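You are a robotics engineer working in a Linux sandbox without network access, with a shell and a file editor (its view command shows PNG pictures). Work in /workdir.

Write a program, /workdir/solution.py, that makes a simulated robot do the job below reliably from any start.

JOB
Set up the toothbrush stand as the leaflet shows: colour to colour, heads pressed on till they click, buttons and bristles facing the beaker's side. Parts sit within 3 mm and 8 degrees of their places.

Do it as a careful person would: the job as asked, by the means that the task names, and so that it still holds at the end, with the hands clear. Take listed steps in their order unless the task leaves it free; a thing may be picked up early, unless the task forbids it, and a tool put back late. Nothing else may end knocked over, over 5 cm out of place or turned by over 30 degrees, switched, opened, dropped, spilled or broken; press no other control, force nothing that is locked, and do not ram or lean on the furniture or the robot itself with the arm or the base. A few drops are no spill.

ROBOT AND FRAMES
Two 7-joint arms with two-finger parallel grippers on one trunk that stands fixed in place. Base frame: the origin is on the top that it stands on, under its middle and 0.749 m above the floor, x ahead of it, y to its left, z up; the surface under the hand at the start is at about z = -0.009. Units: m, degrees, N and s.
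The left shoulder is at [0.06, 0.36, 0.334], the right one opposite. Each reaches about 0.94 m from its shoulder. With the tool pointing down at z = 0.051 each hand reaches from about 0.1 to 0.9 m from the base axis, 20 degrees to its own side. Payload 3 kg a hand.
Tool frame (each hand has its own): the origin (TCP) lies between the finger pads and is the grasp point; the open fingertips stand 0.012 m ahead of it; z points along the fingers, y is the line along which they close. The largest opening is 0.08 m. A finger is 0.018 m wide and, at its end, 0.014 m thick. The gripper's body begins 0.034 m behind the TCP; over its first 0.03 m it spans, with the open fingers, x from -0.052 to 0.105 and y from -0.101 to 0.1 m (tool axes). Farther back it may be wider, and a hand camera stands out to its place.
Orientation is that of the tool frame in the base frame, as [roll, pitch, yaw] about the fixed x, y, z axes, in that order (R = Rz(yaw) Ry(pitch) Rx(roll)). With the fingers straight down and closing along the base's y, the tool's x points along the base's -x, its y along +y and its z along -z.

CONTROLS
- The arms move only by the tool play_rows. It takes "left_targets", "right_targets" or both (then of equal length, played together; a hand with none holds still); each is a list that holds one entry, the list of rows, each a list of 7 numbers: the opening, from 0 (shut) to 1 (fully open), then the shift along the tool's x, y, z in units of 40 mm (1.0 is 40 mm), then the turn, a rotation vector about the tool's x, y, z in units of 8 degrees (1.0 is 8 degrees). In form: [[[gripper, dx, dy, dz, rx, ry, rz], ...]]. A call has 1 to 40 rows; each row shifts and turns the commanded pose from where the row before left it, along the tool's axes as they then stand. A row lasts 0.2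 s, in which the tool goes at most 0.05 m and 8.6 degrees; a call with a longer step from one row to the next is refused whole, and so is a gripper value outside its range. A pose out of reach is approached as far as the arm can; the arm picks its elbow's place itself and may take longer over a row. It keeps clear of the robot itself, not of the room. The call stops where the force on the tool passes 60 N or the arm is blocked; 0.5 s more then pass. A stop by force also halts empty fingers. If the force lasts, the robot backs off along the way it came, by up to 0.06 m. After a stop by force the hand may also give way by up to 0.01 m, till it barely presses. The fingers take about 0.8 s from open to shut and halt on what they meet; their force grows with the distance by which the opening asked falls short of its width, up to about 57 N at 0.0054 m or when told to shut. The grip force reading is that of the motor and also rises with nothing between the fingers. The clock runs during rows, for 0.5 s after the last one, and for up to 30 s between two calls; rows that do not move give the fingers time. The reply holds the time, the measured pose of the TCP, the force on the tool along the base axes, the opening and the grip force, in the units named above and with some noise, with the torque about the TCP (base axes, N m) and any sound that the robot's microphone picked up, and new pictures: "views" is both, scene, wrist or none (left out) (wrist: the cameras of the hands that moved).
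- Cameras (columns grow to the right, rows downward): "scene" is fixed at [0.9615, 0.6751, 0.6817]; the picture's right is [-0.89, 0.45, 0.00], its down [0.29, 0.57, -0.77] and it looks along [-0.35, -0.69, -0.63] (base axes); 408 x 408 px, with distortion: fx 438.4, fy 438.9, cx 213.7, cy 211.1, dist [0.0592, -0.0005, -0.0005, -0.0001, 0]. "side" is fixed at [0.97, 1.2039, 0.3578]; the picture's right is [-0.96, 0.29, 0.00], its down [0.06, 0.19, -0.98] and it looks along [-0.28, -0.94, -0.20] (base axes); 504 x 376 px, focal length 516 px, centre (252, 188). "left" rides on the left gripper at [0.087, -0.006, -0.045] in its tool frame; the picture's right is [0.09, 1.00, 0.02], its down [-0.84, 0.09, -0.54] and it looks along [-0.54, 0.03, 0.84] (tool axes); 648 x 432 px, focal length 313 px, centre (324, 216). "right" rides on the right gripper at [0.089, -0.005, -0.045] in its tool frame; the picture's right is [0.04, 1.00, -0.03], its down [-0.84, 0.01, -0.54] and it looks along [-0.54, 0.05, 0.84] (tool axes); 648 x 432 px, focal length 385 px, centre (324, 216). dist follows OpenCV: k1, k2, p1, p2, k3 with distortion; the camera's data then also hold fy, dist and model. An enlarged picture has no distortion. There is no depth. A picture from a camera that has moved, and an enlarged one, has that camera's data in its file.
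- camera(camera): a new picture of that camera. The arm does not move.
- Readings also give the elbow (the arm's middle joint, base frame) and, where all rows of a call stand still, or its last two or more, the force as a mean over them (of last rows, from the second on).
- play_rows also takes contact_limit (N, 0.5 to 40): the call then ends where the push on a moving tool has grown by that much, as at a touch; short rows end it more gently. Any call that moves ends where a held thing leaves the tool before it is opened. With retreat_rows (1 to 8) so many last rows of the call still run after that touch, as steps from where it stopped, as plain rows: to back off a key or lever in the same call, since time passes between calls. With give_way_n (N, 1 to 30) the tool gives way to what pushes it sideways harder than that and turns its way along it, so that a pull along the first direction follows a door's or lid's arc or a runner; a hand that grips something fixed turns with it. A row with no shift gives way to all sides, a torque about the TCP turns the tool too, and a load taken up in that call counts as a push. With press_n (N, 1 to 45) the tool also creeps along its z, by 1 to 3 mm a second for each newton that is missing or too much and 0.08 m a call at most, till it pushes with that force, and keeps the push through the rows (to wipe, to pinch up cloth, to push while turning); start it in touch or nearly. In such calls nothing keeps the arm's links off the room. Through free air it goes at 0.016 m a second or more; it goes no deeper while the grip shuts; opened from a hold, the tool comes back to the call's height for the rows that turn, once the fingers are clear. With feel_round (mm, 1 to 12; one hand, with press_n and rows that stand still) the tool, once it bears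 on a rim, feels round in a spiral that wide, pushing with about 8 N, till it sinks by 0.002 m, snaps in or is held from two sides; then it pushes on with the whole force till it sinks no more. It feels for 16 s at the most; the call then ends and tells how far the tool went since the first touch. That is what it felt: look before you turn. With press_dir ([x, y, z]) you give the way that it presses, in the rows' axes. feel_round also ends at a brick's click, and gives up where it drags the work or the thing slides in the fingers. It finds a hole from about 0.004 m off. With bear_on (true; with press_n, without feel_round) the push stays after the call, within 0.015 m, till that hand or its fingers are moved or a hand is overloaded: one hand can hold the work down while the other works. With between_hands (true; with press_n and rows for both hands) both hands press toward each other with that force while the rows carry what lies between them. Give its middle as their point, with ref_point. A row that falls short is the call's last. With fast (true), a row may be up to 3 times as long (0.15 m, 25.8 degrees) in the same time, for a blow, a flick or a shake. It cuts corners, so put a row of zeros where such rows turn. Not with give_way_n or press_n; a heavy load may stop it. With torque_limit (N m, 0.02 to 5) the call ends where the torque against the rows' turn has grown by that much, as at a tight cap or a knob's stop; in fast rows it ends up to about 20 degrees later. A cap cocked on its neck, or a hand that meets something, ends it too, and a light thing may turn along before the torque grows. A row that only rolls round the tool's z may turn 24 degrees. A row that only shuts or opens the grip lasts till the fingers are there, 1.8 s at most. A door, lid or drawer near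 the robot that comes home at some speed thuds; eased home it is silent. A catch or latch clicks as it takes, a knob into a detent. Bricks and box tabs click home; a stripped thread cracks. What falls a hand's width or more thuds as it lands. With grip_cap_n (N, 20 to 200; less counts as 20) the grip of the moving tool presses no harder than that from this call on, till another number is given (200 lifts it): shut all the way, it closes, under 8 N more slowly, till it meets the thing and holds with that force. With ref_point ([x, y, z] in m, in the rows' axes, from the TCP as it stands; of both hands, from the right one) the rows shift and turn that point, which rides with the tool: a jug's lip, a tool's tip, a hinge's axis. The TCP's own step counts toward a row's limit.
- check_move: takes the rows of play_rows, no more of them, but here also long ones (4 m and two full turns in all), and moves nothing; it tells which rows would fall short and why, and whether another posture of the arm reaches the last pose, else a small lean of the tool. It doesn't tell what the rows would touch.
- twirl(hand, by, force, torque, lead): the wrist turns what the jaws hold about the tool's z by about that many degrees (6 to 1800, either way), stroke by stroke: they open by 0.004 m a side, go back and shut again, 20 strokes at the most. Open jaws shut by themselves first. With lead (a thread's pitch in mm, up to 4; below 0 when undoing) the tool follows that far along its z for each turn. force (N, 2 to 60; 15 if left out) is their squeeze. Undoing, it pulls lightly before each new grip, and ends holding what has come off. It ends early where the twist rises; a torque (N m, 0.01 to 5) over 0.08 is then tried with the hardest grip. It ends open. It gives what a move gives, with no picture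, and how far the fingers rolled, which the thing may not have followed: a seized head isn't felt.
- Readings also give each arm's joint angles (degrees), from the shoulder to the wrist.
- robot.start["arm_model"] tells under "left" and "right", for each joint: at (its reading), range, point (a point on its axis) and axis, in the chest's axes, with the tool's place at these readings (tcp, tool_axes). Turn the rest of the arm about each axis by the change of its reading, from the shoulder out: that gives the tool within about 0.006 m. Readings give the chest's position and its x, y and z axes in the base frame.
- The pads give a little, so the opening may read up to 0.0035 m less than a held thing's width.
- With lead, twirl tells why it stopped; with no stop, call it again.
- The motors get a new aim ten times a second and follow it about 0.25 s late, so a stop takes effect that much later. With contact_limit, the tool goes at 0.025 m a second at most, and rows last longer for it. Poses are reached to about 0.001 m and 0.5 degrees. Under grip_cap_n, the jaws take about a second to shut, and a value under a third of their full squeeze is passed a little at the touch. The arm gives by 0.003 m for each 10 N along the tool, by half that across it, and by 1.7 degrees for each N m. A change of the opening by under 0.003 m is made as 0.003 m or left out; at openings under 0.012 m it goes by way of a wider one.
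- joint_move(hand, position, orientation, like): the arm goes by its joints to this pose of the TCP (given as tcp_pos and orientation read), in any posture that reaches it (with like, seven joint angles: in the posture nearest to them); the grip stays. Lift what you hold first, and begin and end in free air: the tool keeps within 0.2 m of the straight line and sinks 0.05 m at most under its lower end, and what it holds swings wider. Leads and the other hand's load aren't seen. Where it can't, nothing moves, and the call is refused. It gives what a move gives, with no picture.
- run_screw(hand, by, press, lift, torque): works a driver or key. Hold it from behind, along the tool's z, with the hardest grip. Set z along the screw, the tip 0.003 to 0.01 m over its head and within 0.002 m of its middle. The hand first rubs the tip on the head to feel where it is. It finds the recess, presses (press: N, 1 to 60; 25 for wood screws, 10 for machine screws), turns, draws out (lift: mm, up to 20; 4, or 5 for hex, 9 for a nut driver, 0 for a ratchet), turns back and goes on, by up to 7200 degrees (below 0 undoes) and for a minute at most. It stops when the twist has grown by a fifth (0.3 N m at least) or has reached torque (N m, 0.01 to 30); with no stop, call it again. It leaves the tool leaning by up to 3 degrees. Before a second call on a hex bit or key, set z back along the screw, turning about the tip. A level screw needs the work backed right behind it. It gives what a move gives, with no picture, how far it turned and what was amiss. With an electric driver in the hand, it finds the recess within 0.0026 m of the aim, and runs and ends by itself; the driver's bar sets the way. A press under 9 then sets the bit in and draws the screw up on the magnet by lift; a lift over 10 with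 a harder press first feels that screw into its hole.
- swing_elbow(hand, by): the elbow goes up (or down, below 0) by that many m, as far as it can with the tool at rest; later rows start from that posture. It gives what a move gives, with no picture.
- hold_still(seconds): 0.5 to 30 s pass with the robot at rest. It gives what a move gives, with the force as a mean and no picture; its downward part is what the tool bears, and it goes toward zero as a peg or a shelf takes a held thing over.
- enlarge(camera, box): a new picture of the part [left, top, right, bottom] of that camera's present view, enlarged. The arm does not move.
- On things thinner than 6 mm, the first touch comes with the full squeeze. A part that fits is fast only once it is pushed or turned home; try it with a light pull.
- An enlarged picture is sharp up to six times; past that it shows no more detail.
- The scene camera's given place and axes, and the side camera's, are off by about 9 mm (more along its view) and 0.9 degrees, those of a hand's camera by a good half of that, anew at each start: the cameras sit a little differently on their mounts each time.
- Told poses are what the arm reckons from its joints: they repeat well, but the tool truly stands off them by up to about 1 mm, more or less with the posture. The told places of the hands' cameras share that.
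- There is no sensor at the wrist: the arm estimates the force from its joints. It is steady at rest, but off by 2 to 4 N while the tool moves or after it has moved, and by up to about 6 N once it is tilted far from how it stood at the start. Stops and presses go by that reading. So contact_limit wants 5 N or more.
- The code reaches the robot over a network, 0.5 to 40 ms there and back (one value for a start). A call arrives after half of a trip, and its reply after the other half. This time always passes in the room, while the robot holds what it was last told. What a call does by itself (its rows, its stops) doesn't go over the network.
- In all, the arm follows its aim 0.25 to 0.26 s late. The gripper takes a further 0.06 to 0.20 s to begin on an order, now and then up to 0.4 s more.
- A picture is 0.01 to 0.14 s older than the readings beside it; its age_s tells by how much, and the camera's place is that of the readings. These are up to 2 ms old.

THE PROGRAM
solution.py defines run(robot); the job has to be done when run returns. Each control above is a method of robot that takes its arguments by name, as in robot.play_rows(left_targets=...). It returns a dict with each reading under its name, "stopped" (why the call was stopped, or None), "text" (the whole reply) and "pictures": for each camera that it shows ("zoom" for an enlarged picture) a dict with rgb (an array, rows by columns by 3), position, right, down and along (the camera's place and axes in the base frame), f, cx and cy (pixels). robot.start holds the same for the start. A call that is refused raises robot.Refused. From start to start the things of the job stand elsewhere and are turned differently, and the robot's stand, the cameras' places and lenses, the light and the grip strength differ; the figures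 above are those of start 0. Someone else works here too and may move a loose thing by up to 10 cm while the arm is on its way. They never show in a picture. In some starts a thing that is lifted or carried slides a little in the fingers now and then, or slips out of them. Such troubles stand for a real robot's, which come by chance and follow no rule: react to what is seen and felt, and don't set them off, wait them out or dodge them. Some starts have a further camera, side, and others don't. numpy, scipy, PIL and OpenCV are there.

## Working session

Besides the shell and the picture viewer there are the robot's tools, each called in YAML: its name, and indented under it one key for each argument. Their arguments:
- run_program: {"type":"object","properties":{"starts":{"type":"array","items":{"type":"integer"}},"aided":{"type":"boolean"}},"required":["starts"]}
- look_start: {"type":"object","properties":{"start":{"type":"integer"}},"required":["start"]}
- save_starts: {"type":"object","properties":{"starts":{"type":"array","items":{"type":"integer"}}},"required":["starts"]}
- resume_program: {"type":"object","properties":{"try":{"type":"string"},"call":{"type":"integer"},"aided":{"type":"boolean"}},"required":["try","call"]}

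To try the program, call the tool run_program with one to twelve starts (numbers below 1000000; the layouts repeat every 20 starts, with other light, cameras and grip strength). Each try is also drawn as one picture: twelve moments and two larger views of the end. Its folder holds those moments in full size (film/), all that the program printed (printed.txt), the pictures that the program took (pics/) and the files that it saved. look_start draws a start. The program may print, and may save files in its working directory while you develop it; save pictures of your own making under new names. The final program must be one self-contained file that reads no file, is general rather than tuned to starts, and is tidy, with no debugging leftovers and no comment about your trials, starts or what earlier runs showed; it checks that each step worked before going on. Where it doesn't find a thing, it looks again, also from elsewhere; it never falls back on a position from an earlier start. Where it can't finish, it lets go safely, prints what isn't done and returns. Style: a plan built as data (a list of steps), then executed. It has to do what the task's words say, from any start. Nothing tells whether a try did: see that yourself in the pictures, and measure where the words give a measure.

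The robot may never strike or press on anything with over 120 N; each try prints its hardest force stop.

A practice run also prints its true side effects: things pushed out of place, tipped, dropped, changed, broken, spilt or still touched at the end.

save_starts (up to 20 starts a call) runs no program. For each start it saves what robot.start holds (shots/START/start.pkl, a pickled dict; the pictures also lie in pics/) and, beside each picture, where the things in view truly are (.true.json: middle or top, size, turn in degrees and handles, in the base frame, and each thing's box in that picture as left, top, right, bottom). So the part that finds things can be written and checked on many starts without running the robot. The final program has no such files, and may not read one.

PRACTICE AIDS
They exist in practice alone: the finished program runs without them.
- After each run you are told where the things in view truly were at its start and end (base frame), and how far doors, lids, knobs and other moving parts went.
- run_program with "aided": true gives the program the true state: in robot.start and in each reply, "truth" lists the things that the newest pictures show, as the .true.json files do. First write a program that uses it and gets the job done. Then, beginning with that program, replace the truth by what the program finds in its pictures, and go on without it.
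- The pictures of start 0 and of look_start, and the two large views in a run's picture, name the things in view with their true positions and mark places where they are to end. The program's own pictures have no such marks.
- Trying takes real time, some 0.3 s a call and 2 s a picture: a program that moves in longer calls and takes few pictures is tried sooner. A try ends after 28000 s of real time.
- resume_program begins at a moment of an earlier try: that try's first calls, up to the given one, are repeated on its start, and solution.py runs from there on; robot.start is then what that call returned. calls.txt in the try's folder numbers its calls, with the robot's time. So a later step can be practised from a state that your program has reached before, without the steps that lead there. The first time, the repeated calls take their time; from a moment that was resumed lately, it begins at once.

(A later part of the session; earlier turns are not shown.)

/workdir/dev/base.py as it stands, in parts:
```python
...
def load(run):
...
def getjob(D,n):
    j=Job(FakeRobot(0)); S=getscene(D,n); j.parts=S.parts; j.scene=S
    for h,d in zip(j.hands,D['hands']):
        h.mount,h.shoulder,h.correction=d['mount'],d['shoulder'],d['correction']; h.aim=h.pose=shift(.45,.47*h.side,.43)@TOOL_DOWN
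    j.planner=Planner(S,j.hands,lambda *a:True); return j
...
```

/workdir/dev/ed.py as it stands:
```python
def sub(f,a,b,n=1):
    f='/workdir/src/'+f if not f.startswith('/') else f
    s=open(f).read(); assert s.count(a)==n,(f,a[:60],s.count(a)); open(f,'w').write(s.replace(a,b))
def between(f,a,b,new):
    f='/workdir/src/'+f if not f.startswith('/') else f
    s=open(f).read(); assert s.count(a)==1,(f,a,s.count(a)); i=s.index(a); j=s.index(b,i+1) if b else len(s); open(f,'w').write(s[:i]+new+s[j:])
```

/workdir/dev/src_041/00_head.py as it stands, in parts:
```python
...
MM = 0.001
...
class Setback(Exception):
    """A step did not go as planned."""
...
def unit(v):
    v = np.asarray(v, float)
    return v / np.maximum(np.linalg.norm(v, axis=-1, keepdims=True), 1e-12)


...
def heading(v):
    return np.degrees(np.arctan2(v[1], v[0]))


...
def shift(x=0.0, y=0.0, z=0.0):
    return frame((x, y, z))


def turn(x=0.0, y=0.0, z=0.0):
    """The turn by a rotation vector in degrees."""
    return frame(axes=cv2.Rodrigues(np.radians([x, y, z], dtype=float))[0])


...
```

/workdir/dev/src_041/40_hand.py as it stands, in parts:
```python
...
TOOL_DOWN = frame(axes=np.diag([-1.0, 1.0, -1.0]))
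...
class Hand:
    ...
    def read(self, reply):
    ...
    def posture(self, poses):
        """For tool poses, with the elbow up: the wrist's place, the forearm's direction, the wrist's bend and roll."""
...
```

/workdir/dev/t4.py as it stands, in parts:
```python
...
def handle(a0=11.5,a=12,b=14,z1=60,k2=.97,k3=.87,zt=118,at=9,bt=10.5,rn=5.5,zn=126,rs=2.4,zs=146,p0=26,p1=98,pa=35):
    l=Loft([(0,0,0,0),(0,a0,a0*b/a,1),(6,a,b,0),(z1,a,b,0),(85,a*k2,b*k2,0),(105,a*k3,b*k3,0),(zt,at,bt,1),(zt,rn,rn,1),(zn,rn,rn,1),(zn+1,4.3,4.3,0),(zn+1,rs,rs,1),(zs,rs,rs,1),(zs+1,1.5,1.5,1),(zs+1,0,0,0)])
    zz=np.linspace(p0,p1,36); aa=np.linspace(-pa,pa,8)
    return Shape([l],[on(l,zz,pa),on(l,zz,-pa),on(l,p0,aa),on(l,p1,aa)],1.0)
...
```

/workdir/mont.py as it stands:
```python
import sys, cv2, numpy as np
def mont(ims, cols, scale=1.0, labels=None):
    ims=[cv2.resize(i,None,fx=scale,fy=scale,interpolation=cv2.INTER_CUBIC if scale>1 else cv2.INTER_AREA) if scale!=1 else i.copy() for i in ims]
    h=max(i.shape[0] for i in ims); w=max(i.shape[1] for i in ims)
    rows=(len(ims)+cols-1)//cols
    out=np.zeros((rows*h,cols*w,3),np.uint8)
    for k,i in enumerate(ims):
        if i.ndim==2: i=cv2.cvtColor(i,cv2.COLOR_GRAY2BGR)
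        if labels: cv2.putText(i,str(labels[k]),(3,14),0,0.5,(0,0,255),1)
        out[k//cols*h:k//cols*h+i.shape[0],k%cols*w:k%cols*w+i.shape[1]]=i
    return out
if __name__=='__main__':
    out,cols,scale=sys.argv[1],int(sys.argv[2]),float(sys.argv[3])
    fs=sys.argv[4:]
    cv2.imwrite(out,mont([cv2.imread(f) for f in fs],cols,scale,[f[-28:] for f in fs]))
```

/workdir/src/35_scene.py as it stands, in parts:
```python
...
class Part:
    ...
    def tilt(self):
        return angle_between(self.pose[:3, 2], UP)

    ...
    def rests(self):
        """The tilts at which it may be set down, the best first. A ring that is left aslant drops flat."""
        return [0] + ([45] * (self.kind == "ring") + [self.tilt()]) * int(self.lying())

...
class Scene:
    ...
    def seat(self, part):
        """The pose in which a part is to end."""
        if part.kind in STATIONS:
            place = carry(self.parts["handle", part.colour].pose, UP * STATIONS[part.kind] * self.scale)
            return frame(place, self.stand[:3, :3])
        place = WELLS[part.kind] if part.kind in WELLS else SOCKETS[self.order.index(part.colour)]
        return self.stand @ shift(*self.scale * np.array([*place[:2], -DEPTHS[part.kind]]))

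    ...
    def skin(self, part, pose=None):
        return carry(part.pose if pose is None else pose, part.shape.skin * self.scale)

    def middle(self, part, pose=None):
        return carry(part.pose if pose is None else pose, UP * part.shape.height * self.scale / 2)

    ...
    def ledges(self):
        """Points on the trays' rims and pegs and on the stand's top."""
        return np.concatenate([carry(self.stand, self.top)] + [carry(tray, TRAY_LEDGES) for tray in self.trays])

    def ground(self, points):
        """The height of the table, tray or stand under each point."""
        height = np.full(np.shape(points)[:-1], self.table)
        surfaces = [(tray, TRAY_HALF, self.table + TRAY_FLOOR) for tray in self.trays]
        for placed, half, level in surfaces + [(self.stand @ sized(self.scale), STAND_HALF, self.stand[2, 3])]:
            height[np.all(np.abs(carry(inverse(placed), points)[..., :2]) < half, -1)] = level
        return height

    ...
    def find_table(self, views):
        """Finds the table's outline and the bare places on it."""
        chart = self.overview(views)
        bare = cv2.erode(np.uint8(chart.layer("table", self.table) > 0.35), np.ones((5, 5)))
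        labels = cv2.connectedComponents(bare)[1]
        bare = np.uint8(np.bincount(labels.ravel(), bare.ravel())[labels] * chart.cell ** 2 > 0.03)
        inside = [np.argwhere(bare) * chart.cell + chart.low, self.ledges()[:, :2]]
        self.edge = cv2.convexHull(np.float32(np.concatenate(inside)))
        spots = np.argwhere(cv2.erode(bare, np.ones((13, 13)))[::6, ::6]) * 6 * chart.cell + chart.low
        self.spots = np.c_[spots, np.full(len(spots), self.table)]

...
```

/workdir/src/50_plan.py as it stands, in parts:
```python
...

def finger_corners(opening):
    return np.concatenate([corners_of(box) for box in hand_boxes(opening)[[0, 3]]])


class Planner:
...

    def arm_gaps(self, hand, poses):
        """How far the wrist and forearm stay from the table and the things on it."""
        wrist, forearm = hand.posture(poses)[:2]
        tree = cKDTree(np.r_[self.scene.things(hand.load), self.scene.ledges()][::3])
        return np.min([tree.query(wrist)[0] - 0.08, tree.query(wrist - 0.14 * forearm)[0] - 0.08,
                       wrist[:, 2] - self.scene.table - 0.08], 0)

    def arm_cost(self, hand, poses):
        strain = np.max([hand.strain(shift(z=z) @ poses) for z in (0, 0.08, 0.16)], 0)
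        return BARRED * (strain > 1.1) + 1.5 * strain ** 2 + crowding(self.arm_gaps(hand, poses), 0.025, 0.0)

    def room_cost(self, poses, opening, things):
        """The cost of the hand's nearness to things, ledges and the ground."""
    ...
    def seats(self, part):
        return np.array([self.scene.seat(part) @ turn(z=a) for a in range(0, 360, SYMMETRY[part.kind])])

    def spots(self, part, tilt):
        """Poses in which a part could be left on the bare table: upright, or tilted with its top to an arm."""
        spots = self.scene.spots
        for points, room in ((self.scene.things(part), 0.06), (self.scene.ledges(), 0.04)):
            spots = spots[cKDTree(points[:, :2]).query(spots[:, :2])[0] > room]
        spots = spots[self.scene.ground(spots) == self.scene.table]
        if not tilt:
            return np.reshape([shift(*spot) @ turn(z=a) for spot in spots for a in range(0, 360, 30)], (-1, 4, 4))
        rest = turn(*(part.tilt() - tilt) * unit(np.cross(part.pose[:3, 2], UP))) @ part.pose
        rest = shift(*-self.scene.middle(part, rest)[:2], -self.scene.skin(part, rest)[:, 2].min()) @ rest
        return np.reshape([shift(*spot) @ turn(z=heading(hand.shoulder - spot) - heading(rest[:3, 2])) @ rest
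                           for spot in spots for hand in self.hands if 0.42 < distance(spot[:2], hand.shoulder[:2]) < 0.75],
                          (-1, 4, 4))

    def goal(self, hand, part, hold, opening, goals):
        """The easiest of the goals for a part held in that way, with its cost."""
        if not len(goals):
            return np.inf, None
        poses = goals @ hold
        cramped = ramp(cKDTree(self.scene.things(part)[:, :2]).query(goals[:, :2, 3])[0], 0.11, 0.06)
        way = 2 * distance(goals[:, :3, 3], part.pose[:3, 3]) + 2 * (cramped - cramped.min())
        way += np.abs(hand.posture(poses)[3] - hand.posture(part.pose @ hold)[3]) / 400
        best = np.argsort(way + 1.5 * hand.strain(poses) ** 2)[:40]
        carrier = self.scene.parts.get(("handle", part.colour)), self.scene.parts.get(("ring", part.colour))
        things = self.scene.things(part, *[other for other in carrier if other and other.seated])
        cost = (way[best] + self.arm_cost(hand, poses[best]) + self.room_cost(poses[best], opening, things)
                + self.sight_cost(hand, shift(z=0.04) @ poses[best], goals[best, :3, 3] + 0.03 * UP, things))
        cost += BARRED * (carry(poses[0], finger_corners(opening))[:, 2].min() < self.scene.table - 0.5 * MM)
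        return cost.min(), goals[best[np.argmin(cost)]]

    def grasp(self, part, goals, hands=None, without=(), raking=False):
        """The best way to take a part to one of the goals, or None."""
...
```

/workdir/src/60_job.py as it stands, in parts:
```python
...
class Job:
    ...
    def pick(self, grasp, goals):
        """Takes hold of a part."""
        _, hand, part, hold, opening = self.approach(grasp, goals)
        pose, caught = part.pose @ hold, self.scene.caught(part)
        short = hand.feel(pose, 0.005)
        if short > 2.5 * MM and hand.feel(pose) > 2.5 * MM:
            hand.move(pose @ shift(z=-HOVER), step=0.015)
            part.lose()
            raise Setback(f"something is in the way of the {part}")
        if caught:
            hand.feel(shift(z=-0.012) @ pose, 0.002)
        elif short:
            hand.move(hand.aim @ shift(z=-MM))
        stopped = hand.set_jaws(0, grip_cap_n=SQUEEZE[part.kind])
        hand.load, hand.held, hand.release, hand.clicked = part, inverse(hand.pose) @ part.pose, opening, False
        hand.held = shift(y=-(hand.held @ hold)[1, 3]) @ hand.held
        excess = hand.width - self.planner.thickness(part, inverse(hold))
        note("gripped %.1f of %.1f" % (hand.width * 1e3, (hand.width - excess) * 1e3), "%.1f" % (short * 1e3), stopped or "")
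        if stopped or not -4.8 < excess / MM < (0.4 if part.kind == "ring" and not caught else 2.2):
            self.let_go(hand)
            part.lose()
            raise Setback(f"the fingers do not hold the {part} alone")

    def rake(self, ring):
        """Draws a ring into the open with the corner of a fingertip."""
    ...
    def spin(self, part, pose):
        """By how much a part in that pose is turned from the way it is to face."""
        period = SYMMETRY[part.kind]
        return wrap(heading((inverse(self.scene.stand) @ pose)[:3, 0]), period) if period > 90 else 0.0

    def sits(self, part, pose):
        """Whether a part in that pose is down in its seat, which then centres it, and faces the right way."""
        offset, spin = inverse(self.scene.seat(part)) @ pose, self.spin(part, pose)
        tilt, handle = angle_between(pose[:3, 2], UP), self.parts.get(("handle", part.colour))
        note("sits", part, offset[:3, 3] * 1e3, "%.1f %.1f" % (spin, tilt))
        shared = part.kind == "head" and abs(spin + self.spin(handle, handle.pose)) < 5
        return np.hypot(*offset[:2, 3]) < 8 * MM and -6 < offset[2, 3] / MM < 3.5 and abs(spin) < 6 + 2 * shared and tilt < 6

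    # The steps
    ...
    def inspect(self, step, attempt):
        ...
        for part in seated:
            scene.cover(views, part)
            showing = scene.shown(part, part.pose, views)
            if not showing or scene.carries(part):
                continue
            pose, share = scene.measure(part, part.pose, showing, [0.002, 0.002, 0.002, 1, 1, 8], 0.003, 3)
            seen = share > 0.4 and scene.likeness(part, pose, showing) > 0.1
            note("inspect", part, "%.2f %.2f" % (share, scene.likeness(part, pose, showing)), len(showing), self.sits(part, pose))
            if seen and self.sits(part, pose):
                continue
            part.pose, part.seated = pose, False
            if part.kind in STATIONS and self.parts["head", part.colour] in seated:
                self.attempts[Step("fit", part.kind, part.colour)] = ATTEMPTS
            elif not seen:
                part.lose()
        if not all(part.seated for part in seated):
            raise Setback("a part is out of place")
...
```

```bash
cd /workdir && cat > /tmp/e.py <<'E'
exec(open('/workdir/dev/ed.py').read())
between('50_plan.py','    def spots(self','    def goal(self','''    def spots(self, part, tilt):
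        """Poses in which a part could be left on the bare table: upright, or tilted so that an arm can then stand it up."""
        spots, things = self.scene.spots, self.scene.things(part)
        half = max(0.03, bool(tilt) * part.shape.height * self.scene.scale / 2)
        for points, room in ((things, half + 0.03), (self.scene.ledges(), half + 0.01)):
            spots = spots[cKDTree(points[:, :2]).query(spots[:, :2])[0] > room]
        spots = spots[self.scene.ground(spots) == self.scene.table]
        if not tilt or not len(spots):
            return np.reshape([shift(*spot) @ turn(z=a) for spot in spots for a in range(0, 360, 30)], (-1, 4, 4))
        rest = turn(y=tilt - part.tilt()) @ turn(z=-heading(part.pose[:3, 2])) @ part.pose
        rest = shift(*-self.scene.middle(part, rest)[:2], -self.scene.skin(part, rest)[:, 2].min()) @ rest
        places, costs = [], []
        for hand in self.hands:
            facing = np.array([shift(*spot) @ turn(z=heading(hand.shoulder - spot)) for spot in spots])
            poses = facing @ shift(z=0.02) @ turn(y=18) @ turn(z=180) @ TOOL_DOWN
            places += list(facing @ rest)
            costs += list(self.arm_cost(hand, poses) + self.room_cost(poses, 0.05, things))
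        return np.array(places)[np.array(costs) < min(costs) + 1]

''')
between('50_plan.py','    def arm_gaps(self','    def arm_cost(','''    def arm_gaps(self, hand, poses):
        """How far the wrist and forearm, which are wider than high, stay from the table and the things on it."""
        wrist, forearm = hand.posture(poses)[:2]
        aside = 0.06 * unit(np.cross(forearm, poses[:, :3, 2]))
        balls = np.array([wrist + aside, wrist - aside, wrist - 0.14 * forearm + aside, wrist - 0.14 * forearm - aside, wrist])
        tree = cKDTree(np.r_[self.scene.things(hand.load), self.scene.ledges()][::3])
        return np.minimum(tree.query(balls)[0], balls[..., 2] - self.scene.table).min(0) - 0.07

''')
sub('35_scene.py','''        self.spots = np.c_[spots, np.full(len(spots), self.table)]''','''        self.spots = np.c_[spots, np.full(len(spots), self.table)][spots[:, 0] > 0.15]''')
sub('50_plan.py','''def finger_corners(opening):''','''def release(part, opening):
    """The opening at which a part is let go: for a head, so wide that its brush, however turned, cannot hang on a finger."""
    return max(opening, 0.035) if part.kind == "head" else opening


def finger_corners(opening):''')
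sub('50_plan.py','''        poses = goals @ hold
        cramped''','''        poses, opening = goals @ hold, release(part, opening)
        cramped''')
sub('60_job.py','''            raise Setback(f"the fingers do not hold the {part} alone")
''','''            raise Setback(f"the fingers do not hold the {part} alone")
        hand.release = release(part, opening)
''')
E
python3 /tmp/e.py; cat > /tmp/a.py <<'E'
exec(open('dev/base.py').read())
D=load('042_start244'); j=getjob(D,88); S=j.scene; P=j.planner; S.spots=S.spots[S.spots[:,0]>.15]
r=S.parts['head','teal']
for k in range(2):
  for t in r.rests():
    sp=P.spots(r,t); g=P.grasp(r,sp); print(t,len(sp),g and (g.hand.name,g.cost))
    if g: r.pose=P.goal(g.hand,r,g.hold,g.opening,sp)[1]; print(r.pose[:3,2:].T); break
E
python3 /tmp/a.py; ls dev; cat dev/x_drop.py
```

```text
0 2232 None
88.56351185095441 28 ('left', np.float64(2.0551069767493866))
[[-1.   -0.07  0.03]
 [ 0.66  0.4   0.01]]
0 2232 ('left', np.float64(3.4690858652187275))
[[ 0.    0.    1.  ]
 [ 0.62  0.4  -0.  ]]
acc.py
base.py
cal5.pkl
cals.pkl
collect.py
ed.py
exp1.py
exp2.py
exp3.py
exp_arm.py
final.py
harness.py
lib0.py
mkres.py
props.py
resume.py
src_014
src_016
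src_026
src_031
src_041
src_old
t1.py
t10.py
t11.py
t12.py
t13.py
t2.py
t3.py
t4.py
t5.py
t6.py
t7.py
t8.py
t9.py
x_drop.py
x_lever.py
x_pry.py
x_rake.py
x_rel.py
x_riders.py
x_rings.py
x_slid.py
x_twist.py

_carry=Job.carry_to_seat; _DROP={}
def _carry2(self,hand,height):
    if not _DROP:
        import os,re
        rng=np.random.default_rng(int(abs(self.scene.stand[0,3])*1e6)); _DROP['rng']=rng
        ks=list(rng.permutation(['handle','ring','head'])[:1])+list(rng.permutation(['head','beaker','tube'])[:1])
        for k in ks: _DROP[k]=int(rng.integers(0,4)) if k in('handle','ring','head') else 0
    part=hand.load; _DROP[part.kind]=_DROP.get(part.kind,-1)-1
    if _DROP[part.kind]==-1:
        goal=self.planner.goal(hand,part,inverse(hand.held),hand.release,self.planner.seats(part))[1]
        route=self.route(hand,shift(z=height)@goal@inverse(hand.held)); n=int(len(route)*max(0,_DROP['rng'].uniform(-.4,.5)))
        if n: hand.move(*route[:n])
        note('SETBACK forced drop',part,(hand.pose@hand.held)[:3,3]*1e3)
        hand.set_jaws(hand.release); hand.move(shift(z=.03)@hand.aim); hand.set_jaws(0)
        raise Setback('dropped')
    return _carry(self,hand,height)
Job.carry_to_seat=_carry2
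_MAXP=190
```

```bash
cd /workdir && cat > dev/plansim.py <<'E'
exec(open('dev/base.py').read())
from multiprocessing import Pool
runs={}
for f in sorted(glob.glob('runs/0*_start*/data.pkl')):
    r=f.split('/')[1]
    if r[:3] in('015','016','026','031','041','042') or r[:3]>'042': runs[int(r.split('start')[1])%20]=r
def sim(run):
    try: D=load(run)
    except Exception as e: return run+' '+repr(e)
    n=[v['n'] for v in D['views'] if all(p[0] is not None for p in v['parts'].values())]
    if not n: return run+' incomplete'
    j=getjob(D,n[0]); S=j.scene; P=j.planner; out=[]
    for kind in('handle','ring','head','beaker','tube'):
        left=[p for p in S.parts.values() if p.kind==kind and not p.seated]
        while left:
            gs=[(P.grasp(p,P.seats(p)),p) for p in left]; g,p=min(gs,key=lambda x:x[0].cost if x[0] else 999)
            out.append(kind[0]+kind[1]+('%s%.0f'%(g.hand.name[0].upper(),g.cost) if g else '--')); left.remove(p); p.pose=S.seat(p); p.seated=True
    return run+' '+' '.join(out)
with Pool(4) as pool:
    for s in pool.map(sim,[runs[k] for k in sorted(runs)]): print(s)
E
OMP_NUM_THREADS=1 python3 dev/plansim.py
```

```text
026_start120 haR1 haR1 haR1 haR2 riL1 riL1 riL1 riL2 heL1 heL1 heL2 heL1 beR1 tuL1
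042_start241 haR1 haR1 haR2 haR1 riL1 riL1 riL2 riL5 heL1 heL1 heL1 heL3 beR1 tuL1
031_start162 haR0 haR1 haR1 haR1 riL1 riL2 riL2 ri-- heL1 heL1 heL1 heL1 beR2 tuL1
031_start163 haR1 haR1 haR1 haR1 riL1 riL1 riL2 ri-- heL1 heL1 heL1 he-- beR1 tuL1
042_start244 haR1 haR2 haR2 haR3 riL1 riL1 riL1 riL4 heL1 heL1 heL1 heL2 beR1 tuL1
026_start125 haR1 haR0 haR2 haR2 riL1 riL1 riL4 riL5 heL1 heL1 heL1 heL1 beR1 tuL1
042_start246 haR0 haR1 haR2 haR2 riL1 riL1 riL1 riL2 heL1 heL1 heL1 heL1 beR1 tuL1
041_start207 haR1 haR0 haR1 haR2 riL1 riL1 riL1 riR3 heL1 heL1 heL3 heL3 beR1 tuL1
042_start248 haR1 haR1 haR2 haR2 riL1 riL2 riL9 ri-- heL1 heL1 heL1 heL1 beR1 tuL2
015_start110 haR1 haR1 haR1 haR1 riL1 riL2 riL3 riR3 heL1 heR1 heR1 heR2 beR1 tuL2
031_start171 haR1 haR1 haR1 haR2 riR2 riL2 riL3 riL3 heL1 heL1 heR1 heR2 beR2 tuR1
041_start212 haR1 haR1 haR1 haR2 riL1 riL1 riL4 riL4 heL1 heL1 heL1 heL1 beR1 tuL1
042_start253 haR0 haR1 haR2 haR2 riL1 riL3 riL3 ri-- heL1 heL1 heL1 heL1 beR1 tuL1
015_start114 haR1 haR1 haR2 haR2 riL1 riL1 riL1 riL4 heL0 heL1 heL1 heL2 beR1 tuL1
042_start255 haR0 haR1 haR1 haR2 riL1 riL1 riR2 riL2 heL1 heL1 heL1 heL1 beR1 tuL1
016_start136 haR0 haR1 haR1 haR2 riL1 riL1 riL2 riL5 heL1 heL0 heL2 heL3 beR1 tuL1
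015_start117 haR1 haR1 haR1 haR2 riL1 riL2 riL2 ri-- heL1 heL1 heL2 heL2 beR1 tuL1
015_start118 haR1 haR1 haR1 haR2 riL1 riL1 riL2 riR4 heL1 heL1 heL1 heL1 beR1 tuL2
016_start139 haR1 haR1 haR1 haR2 riL1 riL2 riL2 riL3 heL1 heL1 heL1 heL1 beR1 tuL1
```

```bash
cd /workdir && cat dev/final.py; python3 dev/final.py; wc -l solution.py; grep -n "note\|pickle\|open(" solution.py; sed -n 1,30p solution.py
```

```text
# builds the clean solution
import glob,re,ast
s=''.join(open(f).read() for f in sorted(glob.glob('/workdir/src/*.py')))
s=re.sub(r'^ *note\(.*\)\n','',s,flags=re.M); assert 'note(' not in s
ast.parse(s); open('/workdir/solution.py','w').write(s); print(len(s.split('\n')),max(map(len,s.split('\n'))))
2033 135
2032 solution.py
"""Sets up the toothbrush stand: handles, marker rings, brush heads, beaker and toothpaste."""
import copy
import itertools
from collections import Counter, namedtuple
from contextlib import suppress

import cv2
import numpy as np
from scipy.optimize import least_squares
from scipy.spatial import cKDTree
from scipy.spatial.transform import Rotation

MM = 0.001
UP = np.array([0.0, 0.0, 1.0])


class Setback(Exception):
    """A step did not go as planned."""


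# ---------------------------------------------------------------- geometry

def unit(v):
    v = np.asarray(v, float)
    return v / np.maximum(np.linalg.norm(v, axis=-1, keepdims=True), 1e-12)


def dot(a, b):
    return (a * b).sum(-1, keepdims=True)
```

run_program:
  starts: [262,263,268,269,277,270]

```text
start 262: the program ran to its end; ended at 576 s after 397 calls; force stops 0; side effects: none; picture: runs/043_start262/film.png
truly, at the start (base frame, m): toothbrush stand middle [0.57, 0.012, 0.007], turned 96.0 degrees; toothbrush handle middle [0.617, -0.335, 0.075], turned 8.0 degrees; marker ring middle [0.437, 0.308, 0.0], turned 41.0 degrees; toothbrush handle middle [0.575, -0.252, 0.075], turned 71.0 degrees; marker ring middle [0.647, 0.424, -0.003], turned 84.0 degrees; toothbrush handle middle [0.524, -0.233, 0.075], turned -164.0 degrees; marker ring middle [0.579, 0.261, 0.0], turned -113.0 degrees; toothbrush handle middle [0.528, -0.386, 0.075], turned 161.0 degrees; marker ring middle [0.549, 0.353, 0.0], turned 142.0 degrees; rinsing beaker middle [0.689, -0.241, 0.036], turned -64.0 degrees; travel toothpaste middle [0.435, 0.202, 0.063], turned -146.0 degrees; brush head middle [0.534, 0.212, 0.033], turned 121.0 degrees; brush head middle [0.532, 0.248, 0.033], turned 125.0 degrees; brush head middle [0.502, 0.293, 0.033], turned 85.0 degrees; brush head middle [0.492, 0.335, 0.033], turned 137.0 degrees; handle tray middle [0.609, -0.302, -0.003], turned 96.0 degrees
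truly, at the end (base frame, m): toothbrush stand middle [0.57, 0.012, 0.007], turned 96.0 degrees; toothbrush handle middle [0.537, -0.086, 0.08], turned 95.0 degrees; marker ring middle [0.536, -0.086, 0.133], turned 5.0 degrees; toothbrush handle middle [0.531, -0.024, 0.08], turned 96.0 degrees; marker ring middle [0.531, -0.025, 0.133], turned 44.0 degrees; toothbrush handle middle [0.524, 0.039, 0.08], turned 95.0 degrees; marker ring middle [0.524, 0.039, 0.133], turned -152.0 degrees; toothbrush handle middle [0.517, 0.101, 0.08], turned 96.0 degrees; marker ring middle [0.518, 0.101, 0.133], turned 114.0 degrees; rinsing beaker middle [0.609, -0.046, 0.05], turned -43.0 degrees; travel toothpaste middle [0.595, 0.077, 0.072], turned 98.0 degrees; brush head middle [0.526, 0.039, 0.176], turned 96.0 degrees; brush head middle [0.519, 0.101, 0.176], turned 96.0 degrees; brush head middle [0.538, -0.086, 0.176], turned 96.0 degrees; brush head middle [0.532, -0.024, 0.176], turned 96.0 degrees; hand towel middle [0.433, -0.9, 0.4], its own corners [[0.409, -0.734, 0.257], [0.441, -1.059, 0.258], [0.46, -1.066, 0.259], [0.421, -0.746, 0.259]], 9% lying open
The toothbrush stand is set up.

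start 263: the program ran to its end; ended at 623 s after 439 calls; force stops 0; side effects: none; picture: runs/043_start263/film.png
truly, at the start (base frame, m): toothbrush stand middle [0.517, -0.116, 0.005], turned 120.0 degrees; toothbrush handle middle [0.564, -0.448, 0.069], turned 144.0 degrees; marker ring middle [0.45, 0.299, -0.004], turned 51.0 degrees; toothbrush handle middle [0.531, -0.353, 0.069], turned 150.0 degrees; marker ring middle [0.417, 0.246, 0.0], turned 40.0 degrees; toothbrush handle middle [0.496, -0.461, 0.069], turned 143.0 degrees; marker ring middle [0.578, 0.304, -0.004], turned -89.0 degrees; toothbrush handle middle [0.475, -0.347, 0.069], turned 44.0 degrees; marker ring middle [0.648, 0.175, 0.0], turned -43.0 degrees; rinsing beaker middle [0.643, -0.359, 0.033], turned -151.0 degrees; travel toothpaste middle [0.568, 0.096, 0.058], turned 27.0 degrees; brush head middle [0.516, 0.097, 0.031], turned 80.0 degrees; brush head middle [0.496, 0.118, 0.031], turned 136.0 degrees; brush head middle [0.495, 0.17, 0.031], turned 76.0 degrees; brush head middle [0.507, 0.225, 0.031], turned 67.0 degrees; handle tray middle [0.557, -0.419, -0.003], turned 96.0 degrees
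truly, at the end (base frame, m): toothbrush stand middle [0.517, -0.116, 0.005], turned 120.0 degrees; toothbrush handle middle [0.525, -0.212, 0.074], turned 121.0 degrees; marker ring middle [0.525, -0.211, 0.123], turned 12.0 degrees; toothbrush handle middle [0.496, -0.162, 0.074], turned 118.0 degrees; marker ring middle [0.496, -0.161, 0.123], turned 16.0 degrees; toothbrush handle middle [0.466, -0.11, 0.074], turned 120.0 degrees; marker ring middle [0.467, -0.11, 0.123], turned -124.0 degrees; toothbrush handle middle [0.437, -0.059, 0.074], turned 120.0 degrees; marker ring middle [0.437, -0.059, 0.123], turned -71.0 degrees; rinsing beaker middle [0.573, -0.151, 0.045], turned -75.0 degrees; travel toothpaste middle [0.513, -0.05, 0.066], turned 120.0 degrees; brush head middle [0.438, -0.058, 0.163], turned 120.0 degrees; brush head middle [0.467, -0.109, 0.163], turned 119.0 degrees; brush head middle [0.527, -0.211, 0.163], turned 120.0 degrees; brush head middle [0.498, -0.161, 0.163], turned 120.0 degrees
The toothbrush stand is set up.

start 268: the program ran to its end; ended at 605 s after 441 calls; force stops 0; side effects: none; picture: runs/043_start268/film.png
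truly, at the start (base frame, m): toothbrush stand middle [0.493, 0.091, 0.007], turned 65.0 degrees; toothbrush handle middle [0.495, -0.184, 0.067], turned 110.0 degrees; marker ring middle [0.497, 0.493, -0.002], turned -116.0 degrees; toothbrush handle middle [0.516, -0.25, 0.067], turned 99.0 degrees; marker ring middle [0.428, 0.357, 0.002], turned -159.0 degrees; toothbrush handle middle [0.423, -0.179, 0.067], turned -93.0 degrees; marker ring middle [0.397, 0.255, 0.002], turned -67.0 degrees; toothbrush handle middle [0.484, -0.309, 0.067], turned -104.0 degrees; marker ring middle [0.373, 0.482, -0.002], turned 176.0 degrees; rinsing beaker middle [0.597, -0.125, 0.033], turned 131.0 degrees; travel toothpaste middle [0.55, 0.51, 0.052], turned -31.0 degrees; brush head middle [0.466, 0.263, 0.031], turned 80.0 degrees; brush head middle [0.464, 0.303, 0.031], turned 133.0 degrees; brush head middle [0.472, 0.358, 0.031], turned 83.0 degrees; brush head middle [0.448, 0.38, 0.031], turned 116.0 degrees; handle tray middle [0.528, -0.204, -0.001], turned 115.0 degrees
truly, at the end (base frame, m): toothbrush stand middle [0.493, 0.091, 0.007], turned 65.0 degrees; toothbrush handle middle [0.424, 0.033, 0.07], turned 64.0 degrees; marker ring middle [0.424, 0.032, 0.116], turned -149.0 degrees; toothbrush handle middle [0.448, 0.082, 0.07], turned 65.0 degrees; marker ring middle [0.447, 0.082, 0.116], turned -168.0 degrees; toothbrush handle middle [0.471, 0.132, 0.07], turned 65.0 degrees; marker ring middle [0.47, 0.131, 0.116], turned -47.0 degrees; toothbrush handle middle [0.493, 0.181, 0.07], turned 65.0 degrees; marker ring middle [0.493, 0.182, 0.116], turned 134.0 degrees; rinsing beaker middle [0.496, 0.03, 0.044], turned -171.0 degrees; travel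 toothpaste middle [0.542, 0.128, 0.063], turned -116.0 degrees; brush head middle [0.425, 0.032, 0.154], turned 66.0 degrees; brush head middle [0.449, 0.081, 0.154], turned 64.0 degrees; brush head middle [0.472, 0.131, 0.154], turned 65.0 degrees; brush head middle [0.495, 0.181, 0.154], turned 64.0 degrees; hand towel middle [0.382, -0.817, 0.402], its own corners [[0.357, -0.652, 0.259], [0.391, -0.976, 0.26], [0.41, -0.983, 0.261], [0.369, -0.664, 0.261]], 9% lying open
The toothbrush stand is set up.

start 269: the program ran to its end; ended at 597 s after 426 calls; force stops 0; side effects: none; picture: runs/043_start269/film.png
truly, at the start (base frame, m): toothbrush stand middle [0.532, 0.09, 0.012], turned 101.0 degrees; toothbrush handle middle [0.59, -0.158, 0.073], turned 48.0 degrees; marker ring middle [0.549, 0.316, 0.007], turned 159.0 degrees; toothbrush handle middle [0.497, -0.282, 0.073], turned -105.0 degrees; marker ring middle [0.58, 0.293, 0.007], turned -28.0 degrees; toothbrush handle middle [0.574, -0.291, 0.073], turned -80.0 degrees; marker ring middle [0.379, 0.346, 0.007], turned -141.0 degrees; toothbrush handle middle [0.53, -0.188, 0.073], turned 99.0 degrees; marker ring middle [0.504, 0.497, 0.003], turned -29.0 degrees; rinsing beaker middle [0.662, -0.243, 0.038], turned 60.0 degrees; travel toothpaste middle [0.592, 0.507, 0.058], turned 138.0 degrees; brush head middle [0.506, 0.283, 0.036], turned 134.0 degrees; brush head middle [0.492, 0.316, 0.036], turned 132.0 degrees; brush head middle [0.465, 0.363, 0.036], turned 130.0 degrees; brush head middle [0.437, 0.406, 0.036], turned 71.0 degrees; brush head tray middle [0.497, 0.347, 0.006], turned 115.0 degrees
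truly, at the end (base frame, m): toothbrush stand middle [0.532, 0.09, 0.012], turned 101.0 degrees; toothbrush handle middle [0.51, 0.001, 0.077], turned 100.0 degrees; marker ring middle [0.51, 0.001, 0.123], turned 129.0 degrees; toothbrush handle middle [0.5, 0.056, 0.077], turned 101.0 degrees; marker ring middle [0.5, 0.056, 0.123], turned -76.0 degrees; toothbrush handle middle [0.489, 0.109, 0.077], turned 101.0 degrees; marker ring middle [0.489, 0.109, 0.123], turned -154.0 degrees; toothbrush handle middle [0.478, 0.164, 0.077], turned 101.0 degrees; marker ring middle [0.478, 0.163, 0.123], turned -75.0 degrees; rinsing beaker middle [0.571, 0.042, 0.05], turned 83.0 degrees; travel toothpaste middle [0.549, 0.15, 0.069], turned 102.0 degrees; brush head middle [0.49, 0.109, 0.161], turned 101.0 degrees; brush head middle [0.501, 0.056, 0.161], turned 101.0 degrees; brush head middle [0.512, 0.001, 0.161], turned 101.0 degrees; brush head middle [0.479, 0.164, 0.162], turned 101.0 degrees; hand towel middle [0.414, -0.823, 0.407], its own corners [[0.39, -0.657, 0.265], [0.424, -0.981, 0.265], [0.442, -0.988, 0.267], [0.402, -0.669, 0.266]], 9% lying open
The toothbrush stand is set up.

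start 277: the program ran to its end; ended at 672 s after 474 calls; force stops 0; side effects: none; picture: runs/043_start277/film.png
truly, at the start (base frame, m): toothbrush stand middle [0.491, 0.053, 0.004], turned 78.0 degrees; toothbrush handle middle [0.522, -0.166, 0.064], turned -34.0 degrees; marker ring middle [0.421, 0.32, -0.002], turned 118.0 degrees; toothbrush handle middle [0.49, -0.31, 0.064], turned 98.0 degrees; marker ring middle [0.616, 0.426, -0.002], turned -57.0 degrees; toothbrush handle middle [0.443, -0.278, 0.064], turned -126.0 degrees; marker ring middle [0.429, 0.396, -0.002], turned 139.0 degrees; toothbrush handle middle [0.449, -0.193, 0.064], turned -119.0 degrees; marker ring middle [0.601, 0.496, -0.005], turned 65.0 degrees; rinsing beaker middle [0.587, -0.282, 0.03], turned -61.0 degrees; travel toothpaste middle [0.467, 0.316, 0.053], turned -52.0 degrees; brush head middle [0.514, 0.272, 0.027], turned 103.0 degrees; brush head middle [0.528, 0.34, 0.027], turned 114.0 degrees; brush head middle [0.53, 0.374, 0.027], turned 40.0 degrees; brush head middle [0.528, 0.45, 0.027], turned 98.0 degrees; brush head tray middle [0.534, 0.361, -0.002], turned 84.0 degrees
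truly, at the end (base frame, m): toothbrush stand middle [0.491, 0.053, 0.004], turned 78.0 degrees; toothbrush handle middle [0.436, -0.021, 0.068], turned 79.0 degrees; marker ring middle [0.436, -0.02, 0.115], turned 58.0 degrees; toothbrush handle middle [0.447, 0.034, 0.068], turned 76.0 degrees; marker ring middle [0.447, 0.034, 0.115], turned -115.0 degrees; toothbrush handle middle [0.459, 0.089, 0.068], turned 78.0 degrees; marker ring middle [0.459, 0.089, 0.115], turned 79.0 degrees; toothbrush handle middle [0.471, 0.142, 0.068], turned 78.0 degrees; marker ring middle [0.471, 0.142, 0.115], turned 21.0 degrees; rinsing beaker middle [0.508, -0.007, 0.041], turned -27.0 degrees; travel toothpaste middle [0.53, 0.102, 0.061], turned -96.0 degrees; brush head middle [0.438, -0.021, 0.152], turned 78.0 degrees; brush head middle [0.472, 0.141, 0.152], turned 77.0 degrees; brush head middle [0.449, 0.033, 0.152], turned 78.0 degrees; brush head middle [0.46, 0.088, 0.152], turned 78.0 degrees; hand towel middle [0.291, -0.827, 0.399], its own corners [[0.29, -0.66, 0.256], [0.278, -0.985, 0.256], [0.295, -0.995, 0.258], [0.3, -0.673, 0.258]], 9% lying open
Setback (1x): the fingers do not hold the ring (teal) alone.
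The toothbrush stand is set up.

start 270: the program ran to its end; ended at 580 s after 400 calls; force stops 0; side effects: none; picture: runs/043_start270/film.png
truly, at the start (base frame, m): toothbrush stand middle [0.453, -0.028, 0.006], turned 121.0 degrees; toothbrush handle middle [0.667, -0.18, 0.065], turned 117.0 degrees; marker ring middle [0.418, 0.302, -0.003], turned 14.0 degrees; toothbrush handle middle [0.696, -0.266, 0.065], turned 66.0 degrees; marker ring middle [0.209, 0.198, 0.001], turned 41.0 degrees; toothbrush handle middle [0.638, -0.338, 0.065], turned -66.0 degrees; marker ring middle [0.321, 0.389, -0.003], turned -59.0 degrees; toothbrush handle middle [0.599, -0.251, 0.065], turned -106.0 degrees; marker ring middle [0.337, 0.22, 0.001], turned 143.0 degrees; rinsing beaker middle [0.717, -0.132, 0.032], turned 55.0 degrees; travel toothpaste middle [0.279, 0.085, 0.054], turned -162.0 degrees; brush head middle [0.372, 0.159, 0.029], turned 143.0 degrees; brush head middle [0.31, 0.171, 0.029], turned 132.0 degrees; brush head middle [0.269, 0.212, 0.029], turned 122.0 degrees; brush head middle [0.242, 0.246, 0.029], turned 132.0 degrees; handle tray middle [0.692, -0.229, -0.001], turned 123.0 degrees
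truly, at the end (base frame, m): toothbrush stand middle [0.453, -0.028, 0.006], turned 121.0 degrees; toothbrush handle middle [0.463, -0.116, 0.069], turned 122.0 degrees; marker ring middle [0.463, -0.116, 0.114], turned -27.0 degrees; toothbrush handle middle [0.436, -0.07, 0.069], turned 123.0 degrees; marker ring middle [0.436, -0.07, 0.114], turned 11.0 degrees; toothbrush handle middle [0.407, -0.024, 0.069], turned 121.0 degrees; marker ring middle [0.407, -0.024, 0.114], turned -99.0 degrees; toothbrush handle middle [0.38, 0.022, 0.069], turned 124.0 degrees; marker ring middle [0.379, 0.021, 0.114], turned 64.0 degrees; rinsing beaker middle [0.505, -0.059, 0.043], turned 131.0 degrees; travel toothpaste middle [0.45, 0.032, 0.062], turned -59.0 degrees; brush head middle [0.464, -0.115, 0.15], turned 121.0 degrees; brush head middle [0.381, 0.022, 0.15], turned 121.0 degrees; brush head middle [0.437, -0.069, 0.15], turned 121.0 degrees; brush head middle [0.408, -0.024, 0.15], turned 121.0 degrees
The toothbrush stand is set up.
```

View /workdir/runs/043_start277/film.png

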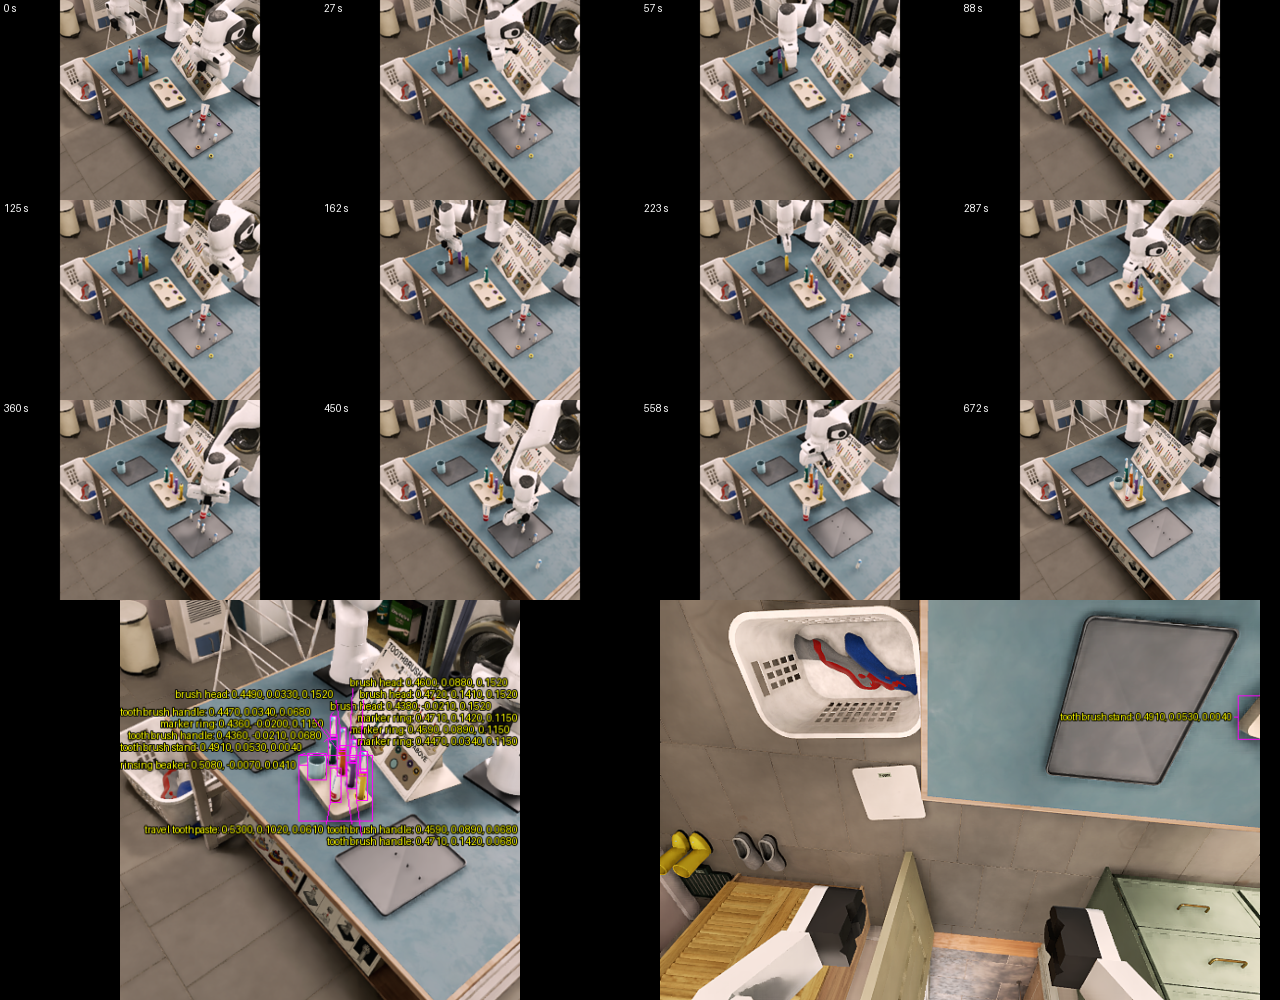

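```bash
cd /workdir && cp solution.py dev/final_043.py; cp -r src dev/src_043; cat dev/acc.py | head -30; python3 dev/acc.py 04
```

```text
exec(open('/workdir/dev/base.py').read())
import re,collections
R=collections.defaultdict(list)
for d in sorted(sum([glob.glob('/workdir/runs/%s_*'%a) for a in sys.argv[1:]],[])):
    L=open(d+'/log.txt').read(); m=re.search(r'JUDGE \[ *([\d.]+)',L)
    if not m or float(m[1])>6: continue
    D=pickle.load(open(d+'/data.pkl','rb')); sc=D['scene']['scale']
    n=int(re.search(r' p(\d+)\] STEP fit ring',L)[1])
    for tag,T in (('early',[v for v in D['views'] if v['n']==n][0]['truth']),('end',max(D['end'],key=len))):
        st=[t for t in T if t['name']=='toothbrush stand'][0]; F=shift(*st['centre'][:2])@turn(z=st['yaw']-90)
        if tag=='end': F=D['scene']['stand']
        else: F=[v for v in D['views'] if v['n']==n][0]['stand']
        for t in T:
            k=[k for k in NAMES if NAMES[k]==t['name']]
            if not k or tag=='early' and k[0]!='handle': continue
            k=k[0]; l=carry(inverse(F),t['centre'])[:2]/sc
            P=np.array([WELLS[k][:2]] if k in WELLS else SOCKETS)+(1.5*(k=='head'),0)
            R[k,tag].append(min(l-P,key=np.linalg.norm)*sc*1e3)
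for k,v in R.items():
    v=np.array(v); print(k,len(v),'mean',v.mean(0),'sd',v.std(0),'r',np.percentile(np.linalg.norm(v,axis=1),[50,90,100]))
```

```bash
cd /workdir && cat > /tmp/e.py <<'E'
exec(open('/workdir/dev/ed.py').read())
sub('60_job.py','def sits(self, part, pose):','def sits(self, part, pose, slack=4.5):')
sub('60_job.py','''        shared = part.kind == "head" and abs(spin + self.spin(handle, handle.pose)) < 5
        return np.hypot(*offset[:2, 3]) < 8 * MM and -6 < offset[2, 3] / MM < 3.5 and abs(spin) < 6 + 2 * shared and tilt < 6
''','''        if part.kind == "head" and abs(spin + self.spin(handle, handle.pose)) < slack:
            slack += 3.5
        return np.hypot(*offset[:2, 3]) < 8 * MM and -6 < offset[2, 3] / MM < 3.5 and abs(spin) < slack and tilt < 6
''')
sub('60_job.py','if seen and self.sits(part, pose):','if seen and self.sits(part, pose, 7):')
E
python3 /tmp/e.py; sh build.sh dev/x_drop.py
```

```text
(no output)
```

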